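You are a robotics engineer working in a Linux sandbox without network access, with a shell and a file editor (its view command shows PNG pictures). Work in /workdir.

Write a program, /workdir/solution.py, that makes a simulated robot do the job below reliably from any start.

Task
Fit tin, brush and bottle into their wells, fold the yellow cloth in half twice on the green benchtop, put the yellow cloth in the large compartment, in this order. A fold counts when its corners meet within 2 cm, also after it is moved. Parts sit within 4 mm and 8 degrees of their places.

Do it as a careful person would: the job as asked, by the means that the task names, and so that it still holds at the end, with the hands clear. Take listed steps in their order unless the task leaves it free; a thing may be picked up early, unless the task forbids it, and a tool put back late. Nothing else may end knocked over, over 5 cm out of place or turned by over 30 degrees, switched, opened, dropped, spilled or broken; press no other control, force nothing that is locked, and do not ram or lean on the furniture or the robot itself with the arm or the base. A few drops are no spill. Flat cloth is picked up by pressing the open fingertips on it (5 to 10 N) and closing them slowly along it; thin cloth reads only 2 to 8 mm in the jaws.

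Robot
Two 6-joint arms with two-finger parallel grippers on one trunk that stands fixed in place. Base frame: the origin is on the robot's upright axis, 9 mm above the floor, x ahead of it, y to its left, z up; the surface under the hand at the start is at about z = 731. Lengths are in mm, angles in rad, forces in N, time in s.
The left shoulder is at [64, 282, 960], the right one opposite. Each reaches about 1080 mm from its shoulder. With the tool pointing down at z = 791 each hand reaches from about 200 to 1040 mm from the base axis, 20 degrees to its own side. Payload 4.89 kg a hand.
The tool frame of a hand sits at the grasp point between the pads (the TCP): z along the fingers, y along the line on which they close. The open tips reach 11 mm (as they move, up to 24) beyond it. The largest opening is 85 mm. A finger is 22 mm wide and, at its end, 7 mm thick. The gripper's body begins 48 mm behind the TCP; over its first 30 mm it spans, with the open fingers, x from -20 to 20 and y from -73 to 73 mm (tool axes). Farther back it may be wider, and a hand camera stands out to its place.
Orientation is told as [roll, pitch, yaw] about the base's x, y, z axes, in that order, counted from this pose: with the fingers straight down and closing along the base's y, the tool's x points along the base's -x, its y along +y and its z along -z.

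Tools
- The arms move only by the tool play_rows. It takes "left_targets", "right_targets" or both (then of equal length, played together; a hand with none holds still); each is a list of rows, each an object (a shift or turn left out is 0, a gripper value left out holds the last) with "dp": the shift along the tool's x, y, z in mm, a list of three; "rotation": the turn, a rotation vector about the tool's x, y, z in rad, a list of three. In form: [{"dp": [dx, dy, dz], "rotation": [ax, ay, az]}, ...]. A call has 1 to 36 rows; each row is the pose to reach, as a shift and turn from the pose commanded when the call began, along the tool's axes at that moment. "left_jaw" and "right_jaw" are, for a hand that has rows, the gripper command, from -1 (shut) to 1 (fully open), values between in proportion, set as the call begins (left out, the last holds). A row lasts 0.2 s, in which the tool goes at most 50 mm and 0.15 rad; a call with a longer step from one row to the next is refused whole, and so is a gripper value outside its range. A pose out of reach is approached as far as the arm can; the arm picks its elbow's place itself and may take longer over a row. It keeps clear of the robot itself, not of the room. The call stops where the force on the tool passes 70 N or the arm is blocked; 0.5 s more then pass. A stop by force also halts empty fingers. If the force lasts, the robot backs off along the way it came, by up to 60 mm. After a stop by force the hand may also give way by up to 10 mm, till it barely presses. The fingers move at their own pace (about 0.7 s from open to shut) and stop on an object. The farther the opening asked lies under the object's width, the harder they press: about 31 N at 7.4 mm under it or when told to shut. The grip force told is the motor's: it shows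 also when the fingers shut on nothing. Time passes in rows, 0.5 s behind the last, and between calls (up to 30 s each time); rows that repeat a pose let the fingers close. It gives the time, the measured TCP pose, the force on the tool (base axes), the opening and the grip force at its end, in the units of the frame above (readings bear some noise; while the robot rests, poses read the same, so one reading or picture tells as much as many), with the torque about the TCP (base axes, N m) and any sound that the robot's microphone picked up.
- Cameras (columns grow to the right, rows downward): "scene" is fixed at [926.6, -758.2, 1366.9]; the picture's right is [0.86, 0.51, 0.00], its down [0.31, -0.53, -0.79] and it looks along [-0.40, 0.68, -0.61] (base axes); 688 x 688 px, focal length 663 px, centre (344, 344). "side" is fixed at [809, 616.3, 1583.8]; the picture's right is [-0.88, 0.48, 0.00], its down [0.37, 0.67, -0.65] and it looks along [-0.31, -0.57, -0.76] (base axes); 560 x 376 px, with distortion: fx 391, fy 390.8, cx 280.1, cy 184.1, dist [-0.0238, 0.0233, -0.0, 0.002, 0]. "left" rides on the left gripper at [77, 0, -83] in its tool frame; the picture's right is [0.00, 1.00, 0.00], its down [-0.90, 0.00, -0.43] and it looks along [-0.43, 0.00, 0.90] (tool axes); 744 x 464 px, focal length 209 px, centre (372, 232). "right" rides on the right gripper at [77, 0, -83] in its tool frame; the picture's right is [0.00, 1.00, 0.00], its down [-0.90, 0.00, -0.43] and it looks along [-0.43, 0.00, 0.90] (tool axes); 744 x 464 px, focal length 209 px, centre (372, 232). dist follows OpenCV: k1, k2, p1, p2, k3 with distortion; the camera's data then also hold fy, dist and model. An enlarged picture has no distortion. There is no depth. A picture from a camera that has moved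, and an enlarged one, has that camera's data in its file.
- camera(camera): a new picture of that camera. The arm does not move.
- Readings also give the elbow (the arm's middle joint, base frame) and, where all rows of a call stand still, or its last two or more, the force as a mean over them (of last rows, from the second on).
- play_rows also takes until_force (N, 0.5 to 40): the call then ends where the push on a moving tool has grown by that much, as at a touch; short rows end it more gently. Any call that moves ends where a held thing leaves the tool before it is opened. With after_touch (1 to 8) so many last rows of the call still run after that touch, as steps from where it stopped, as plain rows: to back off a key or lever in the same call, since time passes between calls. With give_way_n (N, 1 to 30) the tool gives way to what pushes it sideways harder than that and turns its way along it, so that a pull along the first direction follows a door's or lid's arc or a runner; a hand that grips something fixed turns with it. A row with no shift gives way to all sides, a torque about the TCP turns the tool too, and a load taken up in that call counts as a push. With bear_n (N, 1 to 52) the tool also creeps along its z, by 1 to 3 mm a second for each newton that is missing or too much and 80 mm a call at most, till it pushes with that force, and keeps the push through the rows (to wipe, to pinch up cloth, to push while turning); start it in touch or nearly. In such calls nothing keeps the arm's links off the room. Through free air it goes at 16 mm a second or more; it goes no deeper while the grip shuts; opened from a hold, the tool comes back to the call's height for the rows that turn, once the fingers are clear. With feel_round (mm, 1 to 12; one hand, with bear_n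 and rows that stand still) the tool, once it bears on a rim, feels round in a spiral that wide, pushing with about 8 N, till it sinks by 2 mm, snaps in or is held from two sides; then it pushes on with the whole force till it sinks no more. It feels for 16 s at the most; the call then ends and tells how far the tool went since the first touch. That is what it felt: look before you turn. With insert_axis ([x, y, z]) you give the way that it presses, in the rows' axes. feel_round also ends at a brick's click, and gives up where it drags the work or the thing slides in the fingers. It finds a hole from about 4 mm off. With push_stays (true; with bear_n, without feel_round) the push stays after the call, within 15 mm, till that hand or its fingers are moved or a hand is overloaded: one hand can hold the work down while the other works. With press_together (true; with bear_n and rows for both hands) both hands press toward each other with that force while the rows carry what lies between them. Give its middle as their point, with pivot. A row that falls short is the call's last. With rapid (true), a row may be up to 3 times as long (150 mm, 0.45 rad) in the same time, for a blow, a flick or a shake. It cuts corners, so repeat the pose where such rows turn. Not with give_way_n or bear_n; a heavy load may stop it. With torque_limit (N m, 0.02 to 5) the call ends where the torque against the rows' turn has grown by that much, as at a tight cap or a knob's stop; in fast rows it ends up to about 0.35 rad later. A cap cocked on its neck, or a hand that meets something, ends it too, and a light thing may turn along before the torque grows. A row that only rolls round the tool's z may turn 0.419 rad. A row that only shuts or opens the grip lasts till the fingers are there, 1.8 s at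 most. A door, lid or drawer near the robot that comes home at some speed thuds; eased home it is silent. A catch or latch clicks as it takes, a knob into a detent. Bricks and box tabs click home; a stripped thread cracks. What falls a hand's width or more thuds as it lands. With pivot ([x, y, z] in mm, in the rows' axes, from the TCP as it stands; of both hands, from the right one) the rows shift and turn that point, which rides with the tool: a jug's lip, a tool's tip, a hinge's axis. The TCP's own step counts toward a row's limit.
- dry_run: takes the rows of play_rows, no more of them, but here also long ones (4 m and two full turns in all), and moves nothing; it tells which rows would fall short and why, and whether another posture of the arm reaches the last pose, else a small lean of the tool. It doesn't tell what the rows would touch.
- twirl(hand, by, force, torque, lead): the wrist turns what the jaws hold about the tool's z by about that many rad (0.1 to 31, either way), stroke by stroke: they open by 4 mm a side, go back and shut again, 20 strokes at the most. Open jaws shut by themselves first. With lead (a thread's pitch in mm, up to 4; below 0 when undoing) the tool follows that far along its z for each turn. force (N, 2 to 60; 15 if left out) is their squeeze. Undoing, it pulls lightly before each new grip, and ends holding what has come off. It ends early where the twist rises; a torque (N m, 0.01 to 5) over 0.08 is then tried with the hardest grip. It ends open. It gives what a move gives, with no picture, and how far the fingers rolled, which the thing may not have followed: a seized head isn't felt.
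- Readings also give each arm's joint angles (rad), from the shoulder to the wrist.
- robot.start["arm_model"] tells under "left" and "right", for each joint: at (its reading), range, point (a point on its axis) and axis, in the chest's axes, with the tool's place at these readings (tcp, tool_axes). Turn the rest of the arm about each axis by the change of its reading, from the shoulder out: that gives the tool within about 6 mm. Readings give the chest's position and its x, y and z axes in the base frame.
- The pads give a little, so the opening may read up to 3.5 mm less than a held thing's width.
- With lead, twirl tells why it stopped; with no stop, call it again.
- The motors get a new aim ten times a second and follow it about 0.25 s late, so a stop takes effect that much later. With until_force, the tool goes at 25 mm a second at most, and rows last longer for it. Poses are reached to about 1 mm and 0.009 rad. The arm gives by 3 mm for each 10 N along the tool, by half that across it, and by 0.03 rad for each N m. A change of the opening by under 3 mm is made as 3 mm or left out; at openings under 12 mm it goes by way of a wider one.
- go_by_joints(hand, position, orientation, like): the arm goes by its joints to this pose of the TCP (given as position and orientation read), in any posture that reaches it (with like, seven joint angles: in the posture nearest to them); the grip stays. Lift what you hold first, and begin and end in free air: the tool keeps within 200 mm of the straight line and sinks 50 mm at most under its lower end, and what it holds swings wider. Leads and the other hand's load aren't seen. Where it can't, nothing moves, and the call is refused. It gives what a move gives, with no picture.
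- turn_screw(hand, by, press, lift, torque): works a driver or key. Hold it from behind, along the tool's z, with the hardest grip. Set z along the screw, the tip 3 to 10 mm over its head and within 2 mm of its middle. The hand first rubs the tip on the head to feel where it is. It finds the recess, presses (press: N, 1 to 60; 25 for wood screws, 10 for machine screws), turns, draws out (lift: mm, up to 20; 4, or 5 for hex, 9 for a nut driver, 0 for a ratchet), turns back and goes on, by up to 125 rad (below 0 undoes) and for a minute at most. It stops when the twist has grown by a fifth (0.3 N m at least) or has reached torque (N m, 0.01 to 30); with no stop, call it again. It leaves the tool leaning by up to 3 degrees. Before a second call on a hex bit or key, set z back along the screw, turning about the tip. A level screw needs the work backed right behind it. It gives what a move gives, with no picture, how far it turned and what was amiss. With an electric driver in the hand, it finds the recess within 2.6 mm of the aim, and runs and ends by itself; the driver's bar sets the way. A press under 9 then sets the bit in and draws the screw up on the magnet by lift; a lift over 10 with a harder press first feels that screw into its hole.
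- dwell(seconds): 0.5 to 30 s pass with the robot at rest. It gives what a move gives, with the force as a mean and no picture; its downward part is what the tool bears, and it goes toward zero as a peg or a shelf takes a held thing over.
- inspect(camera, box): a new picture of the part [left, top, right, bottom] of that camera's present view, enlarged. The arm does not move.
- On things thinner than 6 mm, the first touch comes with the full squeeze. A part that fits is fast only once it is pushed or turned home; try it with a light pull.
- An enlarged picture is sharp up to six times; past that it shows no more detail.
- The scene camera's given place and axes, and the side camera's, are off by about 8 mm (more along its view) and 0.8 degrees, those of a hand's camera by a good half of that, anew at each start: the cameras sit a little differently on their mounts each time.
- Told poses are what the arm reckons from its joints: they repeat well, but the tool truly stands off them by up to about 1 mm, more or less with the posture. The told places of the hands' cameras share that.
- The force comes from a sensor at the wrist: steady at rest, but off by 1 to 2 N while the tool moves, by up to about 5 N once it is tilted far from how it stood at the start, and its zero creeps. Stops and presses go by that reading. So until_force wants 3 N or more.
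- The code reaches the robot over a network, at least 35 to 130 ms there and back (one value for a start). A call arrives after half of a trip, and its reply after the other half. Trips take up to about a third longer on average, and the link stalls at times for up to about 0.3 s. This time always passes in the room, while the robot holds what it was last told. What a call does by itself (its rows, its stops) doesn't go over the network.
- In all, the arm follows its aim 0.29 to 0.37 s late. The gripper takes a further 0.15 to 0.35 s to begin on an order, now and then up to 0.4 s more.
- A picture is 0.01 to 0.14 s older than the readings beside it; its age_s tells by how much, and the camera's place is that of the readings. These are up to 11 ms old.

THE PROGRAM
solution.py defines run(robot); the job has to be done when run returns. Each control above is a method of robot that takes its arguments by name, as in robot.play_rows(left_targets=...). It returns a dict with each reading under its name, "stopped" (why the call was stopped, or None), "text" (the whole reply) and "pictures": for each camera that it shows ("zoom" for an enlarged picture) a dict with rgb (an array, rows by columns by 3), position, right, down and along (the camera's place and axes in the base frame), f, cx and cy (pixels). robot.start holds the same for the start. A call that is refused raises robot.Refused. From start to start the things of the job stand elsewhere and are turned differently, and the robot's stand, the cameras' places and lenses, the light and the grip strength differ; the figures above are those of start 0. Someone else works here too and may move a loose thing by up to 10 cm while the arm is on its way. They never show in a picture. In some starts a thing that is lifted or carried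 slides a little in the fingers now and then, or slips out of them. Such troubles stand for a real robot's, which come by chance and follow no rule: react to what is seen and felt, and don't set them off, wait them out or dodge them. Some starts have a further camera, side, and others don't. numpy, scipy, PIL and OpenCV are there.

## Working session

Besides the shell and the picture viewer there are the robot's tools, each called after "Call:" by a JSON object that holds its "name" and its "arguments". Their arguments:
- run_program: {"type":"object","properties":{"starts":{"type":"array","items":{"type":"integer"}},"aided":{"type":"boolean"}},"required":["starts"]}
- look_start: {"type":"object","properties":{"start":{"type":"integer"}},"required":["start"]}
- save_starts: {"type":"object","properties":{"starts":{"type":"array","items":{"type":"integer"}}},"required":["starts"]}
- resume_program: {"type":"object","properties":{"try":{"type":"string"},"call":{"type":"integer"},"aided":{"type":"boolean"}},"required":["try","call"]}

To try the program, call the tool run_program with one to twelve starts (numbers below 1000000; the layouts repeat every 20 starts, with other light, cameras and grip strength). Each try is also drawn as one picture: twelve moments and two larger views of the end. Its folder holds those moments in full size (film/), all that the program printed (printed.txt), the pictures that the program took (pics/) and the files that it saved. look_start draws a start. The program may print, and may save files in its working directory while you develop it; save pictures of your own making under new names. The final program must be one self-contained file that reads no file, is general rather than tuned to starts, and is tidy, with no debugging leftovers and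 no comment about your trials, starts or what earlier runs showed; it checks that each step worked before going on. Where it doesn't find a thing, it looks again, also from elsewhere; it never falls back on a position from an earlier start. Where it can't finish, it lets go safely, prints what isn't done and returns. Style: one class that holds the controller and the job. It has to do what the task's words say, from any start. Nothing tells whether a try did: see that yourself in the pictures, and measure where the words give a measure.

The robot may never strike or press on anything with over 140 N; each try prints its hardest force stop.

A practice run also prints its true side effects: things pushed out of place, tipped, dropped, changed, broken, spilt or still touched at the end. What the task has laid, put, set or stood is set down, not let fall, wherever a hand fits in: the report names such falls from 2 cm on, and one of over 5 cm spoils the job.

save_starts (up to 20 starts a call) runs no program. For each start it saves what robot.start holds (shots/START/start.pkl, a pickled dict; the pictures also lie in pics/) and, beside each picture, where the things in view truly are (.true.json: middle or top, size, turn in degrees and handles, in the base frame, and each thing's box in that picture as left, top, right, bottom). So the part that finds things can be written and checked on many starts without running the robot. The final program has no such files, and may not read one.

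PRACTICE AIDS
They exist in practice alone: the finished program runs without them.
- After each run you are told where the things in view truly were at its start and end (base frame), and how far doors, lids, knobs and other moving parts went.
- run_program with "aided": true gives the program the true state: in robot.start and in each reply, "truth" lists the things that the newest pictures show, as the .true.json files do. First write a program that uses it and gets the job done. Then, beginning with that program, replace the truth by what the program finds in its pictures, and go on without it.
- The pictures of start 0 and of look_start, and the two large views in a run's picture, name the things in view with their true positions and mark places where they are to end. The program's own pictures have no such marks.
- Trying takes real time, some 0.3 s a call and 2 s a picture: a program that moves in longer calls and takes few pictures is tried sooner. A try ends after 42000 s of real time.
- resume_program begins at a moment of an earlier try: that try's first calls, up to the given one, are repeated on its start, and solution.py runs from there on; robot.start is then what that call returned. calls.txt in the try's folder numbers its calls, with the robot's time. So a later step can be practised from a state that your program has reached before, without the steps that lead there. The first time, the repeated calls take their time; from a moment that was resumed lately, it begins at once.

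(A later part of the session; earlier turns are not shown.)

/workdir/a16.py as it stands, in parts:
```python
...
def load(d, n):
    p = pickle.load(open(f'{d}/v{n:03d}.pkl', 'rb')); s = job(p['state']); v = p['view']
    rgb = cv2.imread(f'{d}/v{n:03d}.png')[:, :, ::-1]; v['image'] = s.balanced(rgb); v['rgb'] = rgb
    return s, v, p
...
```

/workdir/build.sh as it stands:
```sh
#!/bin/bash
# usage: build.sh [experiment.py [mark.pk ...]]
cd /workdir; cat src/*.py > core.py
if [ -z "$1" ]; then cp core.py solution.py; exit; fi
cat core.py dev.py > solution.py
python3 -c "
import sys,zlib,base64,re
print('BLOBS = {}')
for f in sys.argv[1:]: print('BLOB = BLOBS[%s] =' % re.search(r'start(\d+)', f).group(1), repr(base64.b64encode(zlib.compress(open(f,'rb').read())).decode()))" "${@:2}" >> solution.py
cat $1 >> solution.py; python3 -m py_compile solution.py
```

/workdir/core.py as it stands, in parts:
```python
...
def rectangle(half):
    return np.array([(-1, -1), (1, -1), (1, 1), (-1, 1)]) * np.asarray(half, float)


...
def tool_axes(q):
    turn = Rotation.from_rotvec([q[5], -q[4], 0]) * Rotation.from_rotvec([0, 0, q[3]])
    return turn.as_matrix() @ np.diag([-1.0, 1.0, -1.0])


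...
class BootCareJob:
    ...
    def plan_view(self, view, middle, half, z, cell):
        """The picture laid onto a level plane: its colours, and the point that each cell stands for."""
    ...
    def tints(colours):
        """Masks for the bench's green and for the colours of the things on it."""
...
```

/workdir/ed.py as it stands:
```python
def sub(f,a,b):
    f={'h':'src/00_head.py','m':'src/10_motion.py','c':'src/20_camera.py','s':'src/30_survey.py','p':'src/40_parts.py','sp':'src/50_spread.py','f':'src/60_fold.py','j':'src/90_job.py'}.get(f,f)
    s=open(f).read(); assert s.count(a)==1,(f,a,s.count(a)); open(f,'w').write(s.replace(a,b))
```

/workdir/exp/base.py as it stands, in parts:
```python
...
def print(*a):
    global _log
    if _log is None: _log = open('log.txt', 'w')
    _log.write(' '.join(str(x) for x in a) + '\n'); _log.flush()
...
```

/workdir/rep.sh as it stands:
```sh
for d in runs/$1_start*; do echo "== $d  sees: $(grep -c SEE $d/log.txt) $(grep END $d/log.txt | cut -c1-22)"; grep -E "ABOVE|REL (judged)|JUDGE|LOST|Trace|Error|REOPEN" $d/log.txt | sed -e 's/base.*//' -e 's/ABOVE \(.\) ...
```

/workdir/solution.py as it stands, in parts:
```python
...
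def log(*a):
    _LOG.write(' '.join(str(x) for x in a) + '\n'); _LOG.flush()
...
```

Call:
{"name": "run_program", "arguments": {"starts": [306,326,346,366,305,313,301,309,310,319,304,311], "aided": true}}

```text
start 306: the program ran to its end; ended at 878 s after 346 calls; force stops 0; side effects: none; picture: runs/120_start306/film.png
truly, at the start (base frame, mm): red balm tin middle [578.0, 584.0, 743.0], turned 2.0 degrees; boot brush middle [542.0, 415.0, 745.0], turned -42.0 degrees; small oil bottle middle [530.0, 292.0, 764.0], turned -160.0 degrees; yellow cloth middle [712.0, 398.0, 749.0], its own corners [[642.0, 492.0, 732.0], [693.0, 392.0, 732.0], [860.0, 345.0, 732.0], [628.0, 363.0, 732.0]], 30% lying open; green benchtop top [827.0, 205.0, 731.0], turned -77.0 degrees; large compartment top [712.0, -166.0, 735.0], turned -77.0 degrees; black care box middle [751.0, -157.0, 746.0], turned -77.0 degrees
truly, at the end (base frame, mm): red balm tin middle [837.0, -67.0, 761.0], turned 69.0 degrees; boot brush middle [854.0, -144.0, 763.0], turned -77.0 degrees; small oil bottle middle [870.0, -213.0, 782.0], turned 76.0 degrees; yellow cloth middle [706.0, -164.0, 740.0], its own corners [[621.0, -103.0, 736.0], [620.0, -106.0, 737.0], [616.0, -107.0, 738.0], [616.0, -113.0, 749.0]], 26% lying open; green benchtop top [827.0, 205.0, 731.0], turned -77.0 degrees; large compartment top [712.0, -166.0, 735.0], turned -77.0 degrees

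start 326: the program ran to its end; ended at 747 s after 299 calls; force stops 0; side effects: none; picture: runs/120_start326/film.png
truly, at the start (base frame, mm): red balm tin middle [578.0, 584.0, 743.0], turned 2.0 degrees; boot brush middle [542.0, 415.0, 745.0], turned -42.0 degrees; small oil bottle middle [530.0, 292.0, 764.0], turned -160.0 degrees; yellow cloth middle [712.0, 398.0, 749.0], its own corners [[642.0, 492.0, 732.0], [693.0, 392.0, 732.0], [860.0, 345.0, 732.0], [628.0, 363.0, 732.0]], 30% lying open; green benchtop top [827.0, 205.0, 731.0], turned -77.0 degrees; large compartment top [712.0, -166.0, 735.0], turned -77.0 degrees; black care box middle [751.0, -157.0, 746.0], turned -77.0 degrees
truly, at the end (base frame, mm): red balm tin middle [837.0, -68.0, 761.0], turned 97.0 degrees; boot brush middle [855.0, -145.0, 763.0], turned -77.0 degrees; small oil bottle middle [870.0, -212.0, 782.0], turned 76.0 degrees; yellow cloth middle [710.0, -165.0, 740.0], its own corners [[627.0, -96.0, 739.0], [629.0, -102.0, 739.0], [629.0, -99.0, 737.0], [626.0, -100.0, 741.0]], 25% lying open; green benchtop top [827.0, 205.0, 731.0], turned -77.0 degrees; large compartment top [712.0, -166.0, 735.0], turned -77.0 degrees

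start 346: the program ran to its end; ended at 1109 s after 452 calls; force stops 0; side effects: none; picture: runs/120_start346/film.png
truly, at the start (base frame, mm): red balm tin middle [578.0, 584.0, 743.0], turned 2.0 degrees; boot brush middle [542.0, 415.0, 745.0], turned -42.0 degrees; small oil bottle middle [530.0, 292.0, 764.0], turned -160.0 degrees; yellow cloth middle [712.0, 398.0, 749.0], its own corners [[642.0, 492.0, 732.0], [693.0, 392.0, 732.0], [860.0, 345.0, 732.0], [628.0, 363.0, 732.0]], 30% lying open; green benchtop top [827.0, 205.0, 731.0], turned -77.0 degrees; large compartment top [712.0, -166.0, 735.0], turned -77.0 degrees; black care box middle [751.0, -157.0, 746.0], turned -77.0 degrees
truly, at the end (base frame, mm): red balm tin middle [837.0, -65.0, 761.0], turned 71.0 degrees; boot brush middle [854.0, -145.0, 763.0], turned -77.0 degrees; small oil bottle middle [870.0, -211.0, 782.0], turned 95.0 degrees; yellow cloth middle [707.0, -170.0, 739.0], its own corners [[617.0, -120.0, 747.0], [617.0, -116.0, 736.0], [619.0, -120.0, 740.0], [619.0, -113.0, 741.0]], 26% lying open; green benchtop top [827.0, 205.0, 731.0], turned -77.0 degrees; large compartment top [712.0, -165.0, 735.0], turned -77.0 degrees

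start 366: the program ran to its end; ended at 825 s after 310 calls; force stops 0; side effects: none; picture: runs/120_start366/film.png
truly, at the start (base frame, mm): red balm tin middle [578.0, 584.0, 743.0], turned 2.0 degrees; boot brush middle [542.0, 415.0, 745.0], turned -42.0 degrees; small oil bottle middle [530.0, 292.0, 764.0], turned -160.0 degrees; yellow cloth middle [712.0, 398.0, 749.0], its own corners [[642.0, 492.0, 732.0], [693.0, 392.0, 732.0], [860.0, 345.0, 732.0], [628.0, 363.0, 732.0]], 30% lying open; green benchtop top [827.0, 205.0, 731.0], turned -77.0 degrees; large compartment top [712.0, -166.0, 735.0], turned -77.0 degrees; black care box middle [751.0, -157.0, 746.0], turned -77.0 degrees
truly, at the end (base frame, mm): red balm tin middle [836.0, -67.0, 761.0], turned 70.0 degrees; boot brush middle [855.0, -146.0, 763.0], turned -78.0 degrees; small oil bottle middle [870.0, -213.0, 782.0], turned 76.0 degrees; yellow cloth middle [706.0, -167.0, 739.0], its own corners [[614.0, -113.0, 743.0], [618.0, -112.0, 738.0], [621.0, -110.0, 741.0], [615.0, -110.0, 742.0]], 26% lying open; green benchtop top [827.0, 205.0, 731.0], turned -77.0 degrees; large compartment top [712.0, -166.0, 735.0], turned -77.0 degrees

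start 305: the program ran to its end; ended at 924 s after 388 calls; force stops 0; side effects: none; picture: runs/120_start305/film.png
truly, at the start (base frame, mm): red balm tin middle [408.0, 463.0, 745.0], turned -81.0 degrees; boot brush middle [518.0, 260.0, 746.0], turned 65.0 degrees; small oil bottle middle [447.0, 398.0, 765.0], turned -127.0 degrees; yellow cloth middle [661.0, 397.0, 750.0], its own corners [[655.0, 551.0, 733.0], [651.0, 394.0, 733.0], [760.0, 289.0, 733.0], [572.0, 398.0, 737.0]], 31% lying open; green benchtop top [769.0, 146.0, 732.0], turned -78.0 degrees; large compartment top [650.0, -222.0, 736.0], turned -78.0 degrees; black care box middle [689.0, -214.0, 747.0], turned -78.0 degrees
truly, at the end (base frame, mm): red balm tin middle [777.0, -126.0, 763.0], turned -23.0 degrees; boot brush middle [793.0, -205.0, 764.0], turned -79.0 degrees; small oil bottle middle [806.0, -270.0, 783.0], turned 45.0 degrees; yellow cloth middle [648.0, -227.0, 741.0], its own corners [[557.0, -172.0, 741.0], [557.0, -176.0, 740.0], [551.0, -182.0, 745.0], [551.0, -178.0, 738.0]], 26% lying open; green benchtop top [769.0, 146.0, 732.0], turned -78.0 degrees; large compartment top [649.0, -221.0, 736.0], turned -78.0 degrees

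start 313: the program ran to its end; ended at 707 s after 269 calls; force stops 0; side effects: none; picture: runs/120_start313/film.png
truly, at the start (base frame, mm): red balm tin middle [787.0, 208.0, 742.0], turned 52.0 degrees; boot brush middle [692.0, 174.0, 744.0], turned 65.0 degrees; small oil bottle middle [543.0, -7.0, 763.0], turned -143.0 degrees; yellow cloth middle [833.0, 38.0, 753.0], its own corners [[860.0, 159.0, 731.0], [820.0, 34.0, 731.0], [858.0, -128.0, 731.0], [802.0, 70.0, 739.0]], 23% lying open; green benchtop top [806.0, -258.0, 730.0], turned -104.0 degrees; large compartment top [534.0, -534.0, 734.0], turned -104.0 degrees; black care box middle [573.0, -544.0, 745.0], turned -104.0 degrees
truly, at the end (base frame, mm): red balm tin middle [689.0, -503.0, 760.0], turned -63.0 degrees; boot brush middle [671.0, -581.0, 762.0], turned -104.0 degrees; small oil bottle middle [654.0, -648.0, 781.0], turned 85.0 degrees; yellow cloth middle [531.0, -531.0, 738.0], its own corners [[477.0, -437.0, 738.0], [479.0, -435.0, 737.0], [479.0, -444.0, 737.0], [474.0, -444.0, 736.0]], 27% lying open; green benchtop top [806.0, -258.0, 730.0], turned -104.0 degrees; large compartment top [534.0, -534.0, 734.0], turned -104.0 degrees; black care box middle [573.0, -544.0, 745.0], turned -104.0 degrees

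start 301: the program ran to its end; ended at 813 s after 307 calls; force stops 0; side effects: none; picture: runs/120_start301/film.png
truly, at the start (base frame, mm): red balm tin middle [582.0, 324.0, 751.0], turned -137.0 degrees; boot brush middle [585.0, -10.0, 752.0], turned 22.0 degrees; small oil bottle middle [558.0, 186.0, 771.0], turned -73.0 degrees; yellow cloth middle [742.0, 256.0, 756.0], its own corners [[762.0, 377.0, 739.0], [712.0, 272.0, 739.0], [797.0, 130.0, 739.0], [655.0, 283.0, 739.0]], 29% lying open; green benchtop top [836.0, -50.0, 738.0], turned -84.0 degrees; large compartment top [674.0, -403.0, 742.0], turned -84.0 degrees; black care box middle [714.0, -399.0, 753.0], turned -84.0 degrees
truly, at the end (base frame, mm): red balm tin middle [810.0, -320.0, 769.0], turned 124.0 degrees; boot brush middle [818.0, -400.0, 770.0], turned -84.0 degrees; small oil bottle middle [825.0, -468.0, 789.0], turned 162.0 degrees; yellow cloth middle [667.0, -403.0, 746.0], its own corners [[592.0, -330.0, 753.0], [590.0, -337.0, 752.0], [584.0, -335.0, 743.0], [586.0, -336.0, 753.0]], 25% lying open; green benchtop top [836.0, -50.0, 738.0], turned -84.0 degrees; large compartment top [674.0, -403.0, 742.0], turned -84.0 degrees

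start 309: the program ran to its end; ended at 902 s after 361 calls; force stops 0; side effects: none; picture: runs/120_start309/film.png
truly, at the start (base frame, mm): red balm tin middle [490.0, 304.0, 749.0], turned -18.0 degrees; boot brush middle [509.0, 182.0, 751.0], turned -135.0 degrees; small oil bottle middle [426.0, -58.0, 770.0], turned -17.0 degrees; yellow cloth middle [691.0, 160.0, 757.0], its own corners [[706.0, 282.0, 738.0], [651.0, 163.0, 743.0], [747.0, 20.0, 738.0], [602.0, 196.0, 738.0]], 30% lying open; green benchtop top [727.0, -160.0, 737.0], turned -95.0 degrees; large compartment top [501.0, -474.0, 741.0], turned -95.0 degrees; black care box middle [541.0, -478.0, 752.0], turned -95.0 degrees
truly, at the end (base frame, mm): red balm tin middle [650.0, -420.0, 767.0], turned 78.0 degrees; boot brush middle [642.0, -500.0, 769.0], turned 85.0 degrees; small oil bottle middle [636.0, -570.0, 788.0], turned -141.0 degrees; yellow cloth middle [500.0, -466.0, 746.0], its own corners [[437.0, -384.0, 742.0], [446.0, -380.0, 744.0], [428.0, -388.0, 746.0], [439.0, -381.0, 754.0]], 26% lying open; green benchtop top [727.0, -160.0, 737.0], turned -95.0 degrees; large compartment top [501.0, -475.0, 741.0], turned -95.0 degrees; black care box middle [541.0, -479.0, 752.0], turned -95.0 degrees

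start 310: the program ran to its end; ended at 1000 s after 391 calls; force stops 0; side effects: none; picture: runs/120_start310/film.png
truly, at the start (base frame, mm): red balm tin middle [568.0, 313.0, 757.0], turned -148.0 degrees; boot brush middle [477.0, 149.0, 758.0], turned -110.0 degrees; small oil bottle middle [481.0, -33.0, 777.0], turned -100.0 degrees; yellow cloth middle [687.0, 252.0, 764.0], its own corners [[662.0, 369.0, 745.0], [666.0, 253.0, 745.0], [794.0, 146.0, 745.0], [590.0, 246.0, 745.0]], 29% lying open; green benchtop top [740.0, -72.0, 744.0], turned -92.0 degrees; large compartment top [536.0, -401.0, 748.0], turned -92.0 degrees; black care box middle [576.0, -402.0, 759.0], turned -92.0 degrees
truly, at the end (base frame, mm): red balm tin middle [680.0, -338.0, 775.0], turned 96.0 degrees; boot brush middle [680.0, -417.0, 776.0], turned 89.0 degrees; small oil bottle middle [678.0, -487.0, 795.0], turned 139.0 degrees; yellow cloth middle [528.0, -402.0, 753.0], its own corners [[448.0, -331.0, 759.0], [453.0, -327.0, 759.0], [456.0, -330.0, 752.0], [453.0, -332.0, 752.0]], 26% lying open; green benchtop top [740.0, -72.0, 744.0], turned -92.0 degrees; large compartment top [536.0, -401.0, 748.0], turned -92.0 degrees

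start 319: the program ran to its end; ended at 1098 s after 432 calls; force stops 0; side effects: none; picture: runs/120_start319/film.png
truly, at the start (base frame, mm): red balm tin middle [386.0, 344.0, 747.0], turned -136.0 degrees; boot brush middle [438.0, 3.0, 748.0], turned -159.0 degrees; small oil bottle middle [555.0, 134.0, 767.0], turned 29.0 degrees; yellow cloth middle [600.0, 255.0, 754.0], its own corners [[574.0, 378.0, 737.0], [599.0, 251.0, 735.0], [705.0, 143.0, 735.0], [518.0, 275.0, 744.0]], 29% lying open; green benchtop top [714.0, 61.0, 734.0], turned -82.0 degrees; large compartment top [570.0, -299.0, 738.0], turned -82.0 degrees; black care box middle [610.0, -293.0, 749.0], turned -82.0 degrees
truly, at the end (base frame, mm): red balm tin middle [702.0, -211.0, 765.0], turned 85.0 degrees; boot brush middle [714.0, -290.0, 766.0], turned 98.0 degrees; small oil bottle middle [723.0, -358.0, 785.0], turned -128.0 degrees; yellow cloth middle [564.0, -300.0, 743.0], its own corners [[480.0, -238.0, 740.0], [477.0, -242.0, 739.0], [473.0, -240.0, 750.0], [476.0, -236.0, 741.0]], 26% lying open; green benchtop top [714.0, 61.0, 734.0], turned -82.0 degrees; large compartment top [570.0, -299.0, 738.0], turned -82.0 degrees

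start 304: the program ran to its end; ended at 1470 s after 564 calls; force stops 0; side effects: none; picture: runs/120_start304/film.png
truly, at the start (base frame, mm): red balm tin middle [556.0, 440.0, 747.0], turned -161.0 degrees; boot brush middle [556.0, 287.0, 749.0], turned -55.0 degrees; small oil bottle middle [489.0, 173.0, 768.0], turned 25.0 degrees; yellow cloth middle [721.0, 323.0, 760.0], its own corners [[708.0, 441.0, 735.0], [710.0, 316.0, 735.0], [813.0, 251.0, 739.0], [683.0, 329.0, 739.0]], 18% lying open; green benchtop top [815.0, 97.0, 735.0], turned -83.0 degrees; large compartment top [663.0, -260.0, 739.0], turned -83.0 degrees; black care box middle [703.0, -255.0, 750.0], turned -83.0 degrees
truly, at the end (base frame, mm): red balm tin middle [797.0, -174.0, 765.0], turned -96.0 degrees; boot brush middle [807.0, -254.0, 767.0], turned 97.0 degrees; small oil bottle middle [815.0, -323.0, 786.0], turned -101.0 degrees; yellow cloth middle [657.0, -260.0, 743.0], its own corners [[570.0, -198.0, 757.0], [574.0, -200.0, 739.0], [575.0, -196.0, 742.0], [573.0, -196.0, 747.0]], 27% lying open; green benchtop top [815.0, 97.0, 735.0], turned -83.0 degrees; large compartment top [663.0, -260.0, 739.0], turned -83.0 degrees

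start 311: the program ran to its end; ended at 2247 s after 876 calls; force stops 0; side effects: none; picture: runs/120_start311/film.png
truly, at the start (base frame, mm): red balm tin middle [584.0, 553.0, 749.0], turned 93.0 degrees; boot brush middle [572.0, 142.0, 750.0], turned 104.0 degrees; small oil bottle middle [523.0, 289.0, 769.0], turned 174.0 degrees; yellow cloth middle [732.0, 376.0, 761.0], its own corners [[670.0, 472.0, 737.0], [728.0, 362.0, 737.0], [844.0, 292.0, 742.0], [680.0, 380.0, 748.0]], 19% lying open; green benchtop top [807.0, 65.0, 736.0], turned -85.0 degrees; large compartment top [640.0, -285.0, 740.0], turned -85.0 degrees; black care box middle [680.0, -281.0, 751.0], turned -85.0 degrees
truly, at the end (base frame, mm): red balm tin middle [778.0, -205.0, 767.0], turned 160.0 degrees; boot brush middle [784.0, -285.0, 768.0], turned -85.0 degrees; small oil bottle middle [790.0, -353.0, 787.0], turned 41.0 degrees; yellow cloth middle [666.0, 89.0, 738.0], its own corners [[810.0, 258.0, 737.0], [835.0, -52.0, 737.0], [523.0, -79.0, 737.0], [506.0, 227.0, 753.0]], 99% lying open; green benchtop top [807.0, 65.0, 736.0], turned -85.0 degrees; large compartment top [640.0, -285.0, 740.0], turned -85.0 degrees
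Stopped, as time cap. Not done: folding the cloth twice, putting it into the large compartment.
```

```bash
cd /workdir; bash rep.sh 120; python3 e6.py 120 | sort -k2 -n
```

```text
== runs/120_start301  sees: 10 END 813.1 real 1486.83
Al 3.8 z 1 Ar 4.6 z 1
 (0 0 1) (-7 -4 20) (1 -9 15) (0 0 11)  J -7.4
 (0 0 1) (2 3 6) (9 -1 7) (4 5 7) xy 8 3d 10  J -6.4
 (0 0 5) (-1 -2 15) (4 -8 15) (-2 -6 14) xy 9 3d 13  J -3.5
== runs/120_start304  sees: 23 END 1469.6 real 2396.0
Al 5.5 z 2 Ar 14.0 z 10 Al 44.0 z 25 Al 40.8 z 24 Al 10.3 z 4 Ar 41.2 z 24 Al 15.9 z 12 Ar 12.0 z 8
 (0 0 0) (6 1 3) (10 3 8) (0 0 0)  J -5.7
 (0 0 0) (5 0 1) (7 6 7) (7 6 19) xy 9 3d 21  J -8.8
 (0 0 4) (4 -2 7) (4 0 12) (3 4 22) xy 5 3d 18  J -7.0
== runs/120_start305  sees: 10 END 923.9 real 1449.88
Al 8.8 z 7 Ar 25.4 z 17 Al 4.8 z 1 Ar 4.5 z 1
 (0 0 6) (5 0 8) (8 -4 15) (0 0 5)  J -7.9
 (0 0 1) (7 -1 2) (9 4 1) (7 7 7) xy 10 3d 11  J -8.1
 (0 0 8) (4 -1 9) (0 6 6) (-4 7 13) xy 11 3d 12  J -4.1
== runs/120_start306  sees: 10 END 877.8 real 1391.35
Al -0.6 z 1 Ar 24.1 z 18 Al 16.7 z 12 Al 4.8 z 1 Ar 5.0 z 3
 (0 0 6) (1 6 8) (-1 -3 13) (0 0 1)  J -4.3
 (0 0 1) (2 6 2) (2 10 2) (-1 11 13) xy 11 3d 16  J -8.6
 (0 0 5) (-3 2 6) (-3 6 7) (-9 7 18) xy 11 3d 17  J -5.7
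== runs/120_start309  sees: 10 END 902.2 real 1470.72
Al 6.3 z 1 Ar 2.4 z 1
 (0 0 2) (-9 14 1) (0 4 2) (0 0 1)  J -3.9
 (0 0 2) (-7 13 1) (1 11 12) (-6 19 7) xy 19 3d 20  J -5.6
 (0 0 7) (-5 8 5) (-2 7 17) (-10 17 9) xy 19 3d 19  J -2.3
== runs/120_start310  sees: 11 END 999.6 real 1633.90
Al 10.6 z 7 Ar 18.3 z 14 Al 6.8 z 1 Ar 5.3 z 1
 (0 0 10) (3 0 13) (1 3 5) (0 0 5)  J -7.8
 (0 0 1) (2 -2 2) (7 3 8) (7 7 8) xy 10 3d 12  J -9.6
 (0 0 8) (2 -3 8) (5 0 15) (1 5 15) xy 8 3d 10  J -7.6
== runs/120_start311  sees: 32 END 2247.3 real 3310.7
Al 10.6 z 1 Ar inf z 1 Al 11.5 z 6 Ar inf z 2 Al 0.7 z 1 Ar inf z 1 Al 12.9 z 8 Ar inf z 7 Al 2.5 z 1 Ar inf z 1 Al 11.6 z 7 Ar inf z 7 Al 14.6 z 10 Ar 12.9 z 7
 (0 0 1) (-8 -1 19) (1 0 17) (0 0 1)  J -5.1
 (0 0 1) (-6 1 15) (4 12 19) (-4 1 23) xy 15 3d 22  J 12.1
REOPEN Al 14.5 z 9 Al 4.8 z 1 Ar inf z 1 Al 11.3 z 7 Ar inf z 8
== runs/120_start313  sees: 7 END 707.0 real 1218.33
Al 5.6 z 1 Ar 2.2 z 1
 (0 0 5) (3 -1 6) (7 1 10) (0 0 5)  J -6.9
 (0 0 1) (2 -2 2) (12 3 1) (11 8 2) xy 13 3d 13  J -8.8
 (0 0 6) (1 -5 7) (10 -3 7) (8 -1 8) xy 10 3d 10  J -6.2
== runs/120_start319  sees: 15 END 1098.0 real 1867.3
Al 6.7 z 1 Ar 3.1 z 1
 (0 0 3) (9 0 8) (24 -11 26) (0 0 3)  J 0.4
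 (0 0 1) (7 0 1) (7 3 2) (10 5 14) xy 10 3d 16  J -10.6
 (0 0 5) (3 -4 6) (6 0 7) (3 4 16) xy 7 3d 12  J -7.9
== runs/120_start326  sees: 7 END 747.2 real 1170.75
Al 4.9 z 2 Ar 6.8 z 2
 (0 0 3) (-3 -3 18) (3 4 17) (0 0 14)  J -7.7
 (0 0 2) (2 3 4) (9 9 4) (5 11 6) xy 12 3d 12  J -7.2
 (0 0 7) (-3 0 9) (3 2 9) (-1 3 11) xy 6 3d 6  J -6.0
== runs/120_start346  sees: 15 END 1108.8 real 1971.2
Al 4.2 z 1 Ar 3.4 z 1
 (0 0 2) (-6 0 12) (4 -3 17) (0 0 3)  J -8.0
 (0 0 1) (-5 3 12) (-239 143 1) (-257 96 11) xy 278 3d 278  J 49.7
LOST
REOPEN Al 9.6 z 5 Ar 3.8 z 1
 (0 0 4) (-7 -2 15) (-2 -4 15) (0 0 5)  J -6.0
 (0 0 1) (-6 2 5) (-1 4 5) (-4 8 11) xy 8 3d 13  J -9.4
 (0 0 5) (-4 -1 9) (2 -3 10) (-4 1 16) xy 7 3d 11  J -5.9
== runs/120_start366  sees: 9 END 825.0 real 1377.08
Al 5.1 z 1 Ar 13.8 z 8 Al 5.3 z 1 Ar 5.8 z 1
 (0 0 9) (-1 -4 16) (7 -6 16) (0 0 8)  J -5.1
 (0 0 2) (0 -2 9) (3 5 10) (1 6 11) xy 7 3d 10  J -8.7
 (0 0 7) (1 -3 10) (3 2 11) (0 4 12) xy 7 3d 7  J -8.8
11
120_309 1.6 xy 18 3d 19 -> xy 19 3d 19 blunt 4 [ 83. 530.] twice0 call 340
120_301 1.8 xy 8 3d 10 -> xy 9 3d 13 blunt 2 [ 24. 459.] twice0 call 286
120_310 2.0 xy 10 3d 11 -> xy 8 3d 10 blunt 1 [100. 461.] twice0 call 370
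120_304 2.4 xy 13 3d 19 -> xy 5 3d 18 blunt 1 [ 32. 316.] twice0 call 544
120_326 2.4 xy 12 3d 12 -> xy 6 3d 6 blunt 1 [ 28. 244.] twice0 call 279
120_346 2.4 xy 7 3d 10 -> xy 7 3d 11 blunt 2 [ 23. 247.] twice1 call 432
120_319 2.5 xy 10 3d 15 -> xy 7 3d 12 blunt 1 [122. 341.] twice0 call 411
120_313 2.7 xy 12 3d 12 -> xy 10 3d 10 blunt 1 [ 71. 599.] twice0 call 248
120_366 2.8 xy 8 3d 8 -> xy 7 3d 7 blunt 0 [ 28. 243.] twice0 call 290
120_306 3.2 xy 12 3d 16 -> xy 11 3d 17 blunt 2 [ 27. 239.] twice0 call 326
120_305 3.6 xy 10 3d 11 -> xy 11 3d 12 blunt 1 [ 49. 272.] twice0 call 368
```

View /workdir/view/m.jpg

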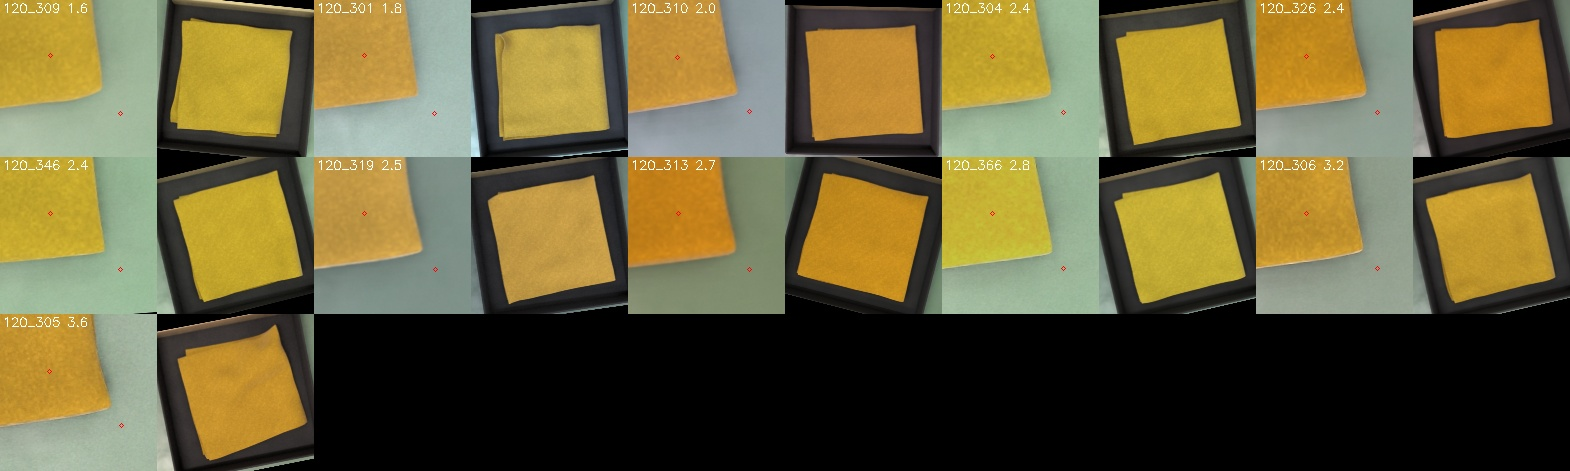

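```bash
cd /workdir && ./build.sh && cmp core.py solution.py && echo clean; grep "ABOVE right" runs/120_start311/log.txt | head -3; cat > e7.py <<'E'
from a16 import *
d='runs/120_start311'
for l in [l for l in open(d+'/log.txt') if l.startswith('ABOVE right')][:7]:
    n=int(l.split()[2]); s,v,p=load(d,n)
    own=np.array([x for k,x in p['truth'].items() if 'cloth' in k][0]['own_corners']); c=own[(own[:,0]-own[:,1]).argmax(),:2]
    col,P=s.plan_view(v,c,150,s.bench_z+3,1.0); t=s.tints(col)
    print(n,{k:int(t[k].sum()) for k in ('bench','warm','red','dark')},'warm&~dark',int((t['warm']&~t['dark']&~t['red']).sum()),np.median(col[t['warm']],axis=0) if t['warm'].any() else None)
    cv2.imwrite('view/m.jpg',v['rgb'][:,:,::-1]) if 'inf' in l else None
E
python3 e7.py
```

```text
clean
ABOVE right 265 curl inf z 1 in 4
ABOVE right 319 curl inf z 2 in 4
ABOVE right 387 curl inf z 1 in 1
265 {'bench': 21971, 'warm': 4854, 'red': 0, 'dark': 63770} warm&~dark 4849 [1.4786434 1.0209062 0.5391022]
319 {'bench': 21231, 'warm': 4649, 'red': 0, 'dark': 64741} warm&~dark 4645 [1.4635742  1.021131   0.53743565]
387 {'bench': 30190, 'warm': 4784, 'red': 0, 'dark': 55659} warm&~dark 4777 [1.4812833 1.0277294 0.5431162]
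441 {'bench': 29385, 'warm': 5015, 'red': 0, 'dark': 56231} warm&~dark 5007 [1.4572496 1.010399  0.5317249]
509 {'bench': 29171, 'warm': 4833, 'red': 0, 'dark': 56632} warm&~dark 4826 [1.4847271  1.0288757  0.53581727]
563 {'bench': 21560, 'warm': 4887, 'red': 0, 'dark': 64132} warm&~dark 4881 [1.4703143 1.0157822 0.5374384]
604 {'bench': 25323, 'warm': 13679, 'red': 0, 'dark': 51721} warm&~dark 13656 [1.4047256  0.97431093 0.5209993 ]
```

View /workdir/view/m.jpg

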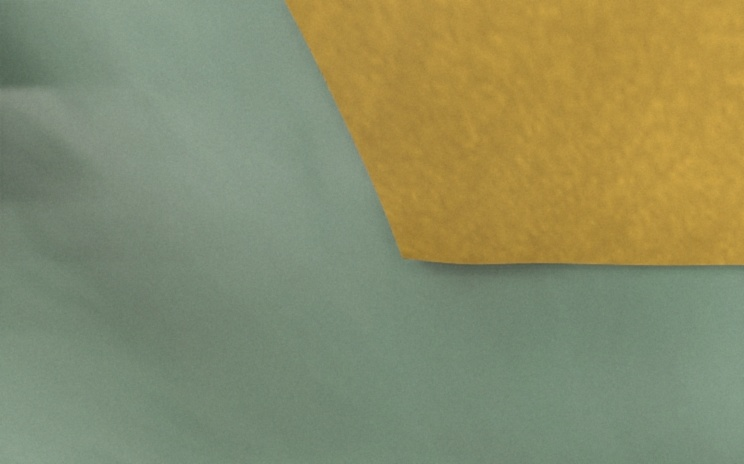

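```bash
cd /workdir && python3 - <<'E'
from a16 import *
np.set_printoptions(precision=3,suppress=True,linewidth=200)
for d in sorted(glob.glob('runs/120_start*')):
    p=pickle.load(open(d+'/v003.pkl','rb')); v=p['view']; q=p['where']['right']; A=tool_axes(q)
    print(d[-3:],((v['told']['position']-q[:3])@A).round(1),(A.T@v['told']['axes'])[:,2],v['f'],v['centre'])
E
python3 - <<'E'
from ed import sub
sub('sp','rectangle((70, 70)) + corner - 30 * outward','rectangle((85, 85)) + corner - 45 * outward')
E
./build.sh && python3 names.py core.py; cd /tmp && python3 -c "import runpy;runpy.run_path('/workdir/solution.py');print('import ok')"
```

```text
301 [ 76.8   0.6 -82.6] [-0.43   0.002  0.903] 209.2 [371.5 231.5]
304 [ 76.8   1.3 -82.5] [-0.431 -0.003  0.902] 209.2 [371.5 231.5]
305 [ 77.    1.1 -82.6] [-0.432  0.001  0.902] 209.2 [371.5 231.5]
306 [ 76.7   1.2 -82.3] [-0.431  0.001  0.902] 209.2 [371.5 231.5]
309 [ 77.    1.  -82.6] [-0.429  0.     0.903] 209.2 [371.5 231.5]
310 [ 77.3   0.8 -82.6] [-0.431  0.     0.902] 209.2 [371.5 231.5]
311 [ 76.6   1.  -82.5] [-0.431  0.     0.903] 209.2 [371.5 231.5]
313 [ 77.    0.9 -82.5] [-0.432  0.002  0.902] 209.2 [371.5 231.5]
319 [ 77.    1.1 -82.8] [-0.431  0.     0.903] 209.2 [371.5 231.5]
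326 [ 76.9   1.1 -82.8] [-0.432 -0.003  0.902] 209.2 [371.5 231.5]
346 [ 74.4   1.1 -77.2] [-0.427  0.     0.904] 209.2 [371.5 231.5]
366 [ 76.8   0.6 -82.5] [-0.43  -0.001  0.903] 209.2 [371.5 231.5]
undefined attrs []
unused methods ['__init__', 'run']
undefined names ['trouble']
unused top ['run']
import ok
```

```bash
cd /workdir && python3 - <<'E'
from ed import sub
sub('sp','rectangle((85, 85)) + corner - 45 * outward','rectangle((95, 95)) + corner - 60 * outward')
E
./build.sh && python3 names.py core.py; cd /tmp && python3 -c "import runpy;runpy.run_path('/workdir/solution.py');print('import ok')"; cd /workdir; cmp core.py solution.py && cp -r src src_old_121
```

```text
undefined attrs []
unused methods ['__init__', 'run']
undefined names ['trouble']
unused top ['run']
import ok
```

Call:
{"name": "run_program", "arguments": {"starts": [411,402]}}

```text
start 411: the program ran to its end; ended at 828 s after 325 calls; force stops 0; side effects: none; picture: runs/121_start411/film.png
truly, at the start (base frame, mm): red balm tin middle [584.0, 553.0, 749.0], turned 93.0 degrees; boot brush middle [572.0, 142.0, 750.0], turned 104.0 degrees; small oil bottle middle [523.0, 289.0, 769.0], turned 174.0 degrees; yellow cloth middle [732.0, 376.0, 761.0], its own corners [[670.0, 472.0, 737.0], [728.0, 362.0, 737.0], [844.0, 292.0, 742.0], [680.0, 380.0, 748.0]], 19% lying open; green benchtop top [807.0, 65.0, 736.0], turned -85.0 degrees; large compartment top [640.0, -285.0, 740.0], turned -85.0 degrees; black care box middle [680.0, -281.0, 751.0], turned -85.0 degrees
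truly, at the end (base frame, mm): red balm tin middle [777.0, -206.0, 767.0], turned -154.0 degrees; boot brush middle [784.0, -285.0, 768.0], turned -85.0 degrees; small oil bottle middle [789.0, -354.0, 787.0], turned 7.0 degrees; yellow cloth middle [632.0, -285.0, 744.0], its own corners [[546.0, -222.0, 751.0], [551.0, -217.0, 751.0], [553.0, -217.0, 743.0], [553.0, -220.0, 741.0]], 26% lying open; green benchtop top [807.0, 65.0, 736.0], turned -85.0 degrees; large compartment top [640.0, -285.0, 740.0], turned -85.0 degrees

start 402: the program ran to its end; ended at 820 s after 316 calls; force stops 0; side effects: none; picture: runs/121_start402/film.png
truly, at the start (base frame, mm): red balm tin middle [628.0, 229.0, 752.0], turned -89.0 degrees; boot brush middle [532.0, -122.0, 753.0], turned -160.0 degrees; small oil bottle middle [511.0, -32.0, 772.0], turned 55.0 degrees; yellow cloth middle [776.0, -64.0, 760.0], its own corners [[734.0, 43.0, 740.0], [759.0, -67.0, 740.0], [892.0, -172.0, 740.0], [702.0, -55.0, 742.0]], 27% lying open; green benchtop top [758.0, -275.0, 739.0], turned -103.0 degrees; large compartment top [494.0, -558.0, 743.0], turned -103.0 degrees; black care box middle [533.0, -567.0, 754.0], turned -103.0 degrees
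truly, at the end (base frame, mm): red balm tin middle [648.0, -522.0, 770.0], turned 129.0 degrees; boot brush middle [631.0, -602.0, 771.0], turned 77.0 degrees; small oil bottle middle [616.0, -669.0, 790.0], turned -75.0 degrees; yellow cloth middle [501.0, -559.0, 748.0], its own corners [[449.0, -466.0, 751.0], [446.0, -468.0, 751.0], [456.0, -469.0, 756.0], [458.0, -468.0, 756.0]], 26% lying open; green benchtop top [758.0, -275.0, 739.0], turned -103.0 degrees; large compartment top [494.0, -558.0, 743.0], turned -103.0 degrees; black care box middle [533.0, -567.0, 754.0], turned -103.0 degrees
```

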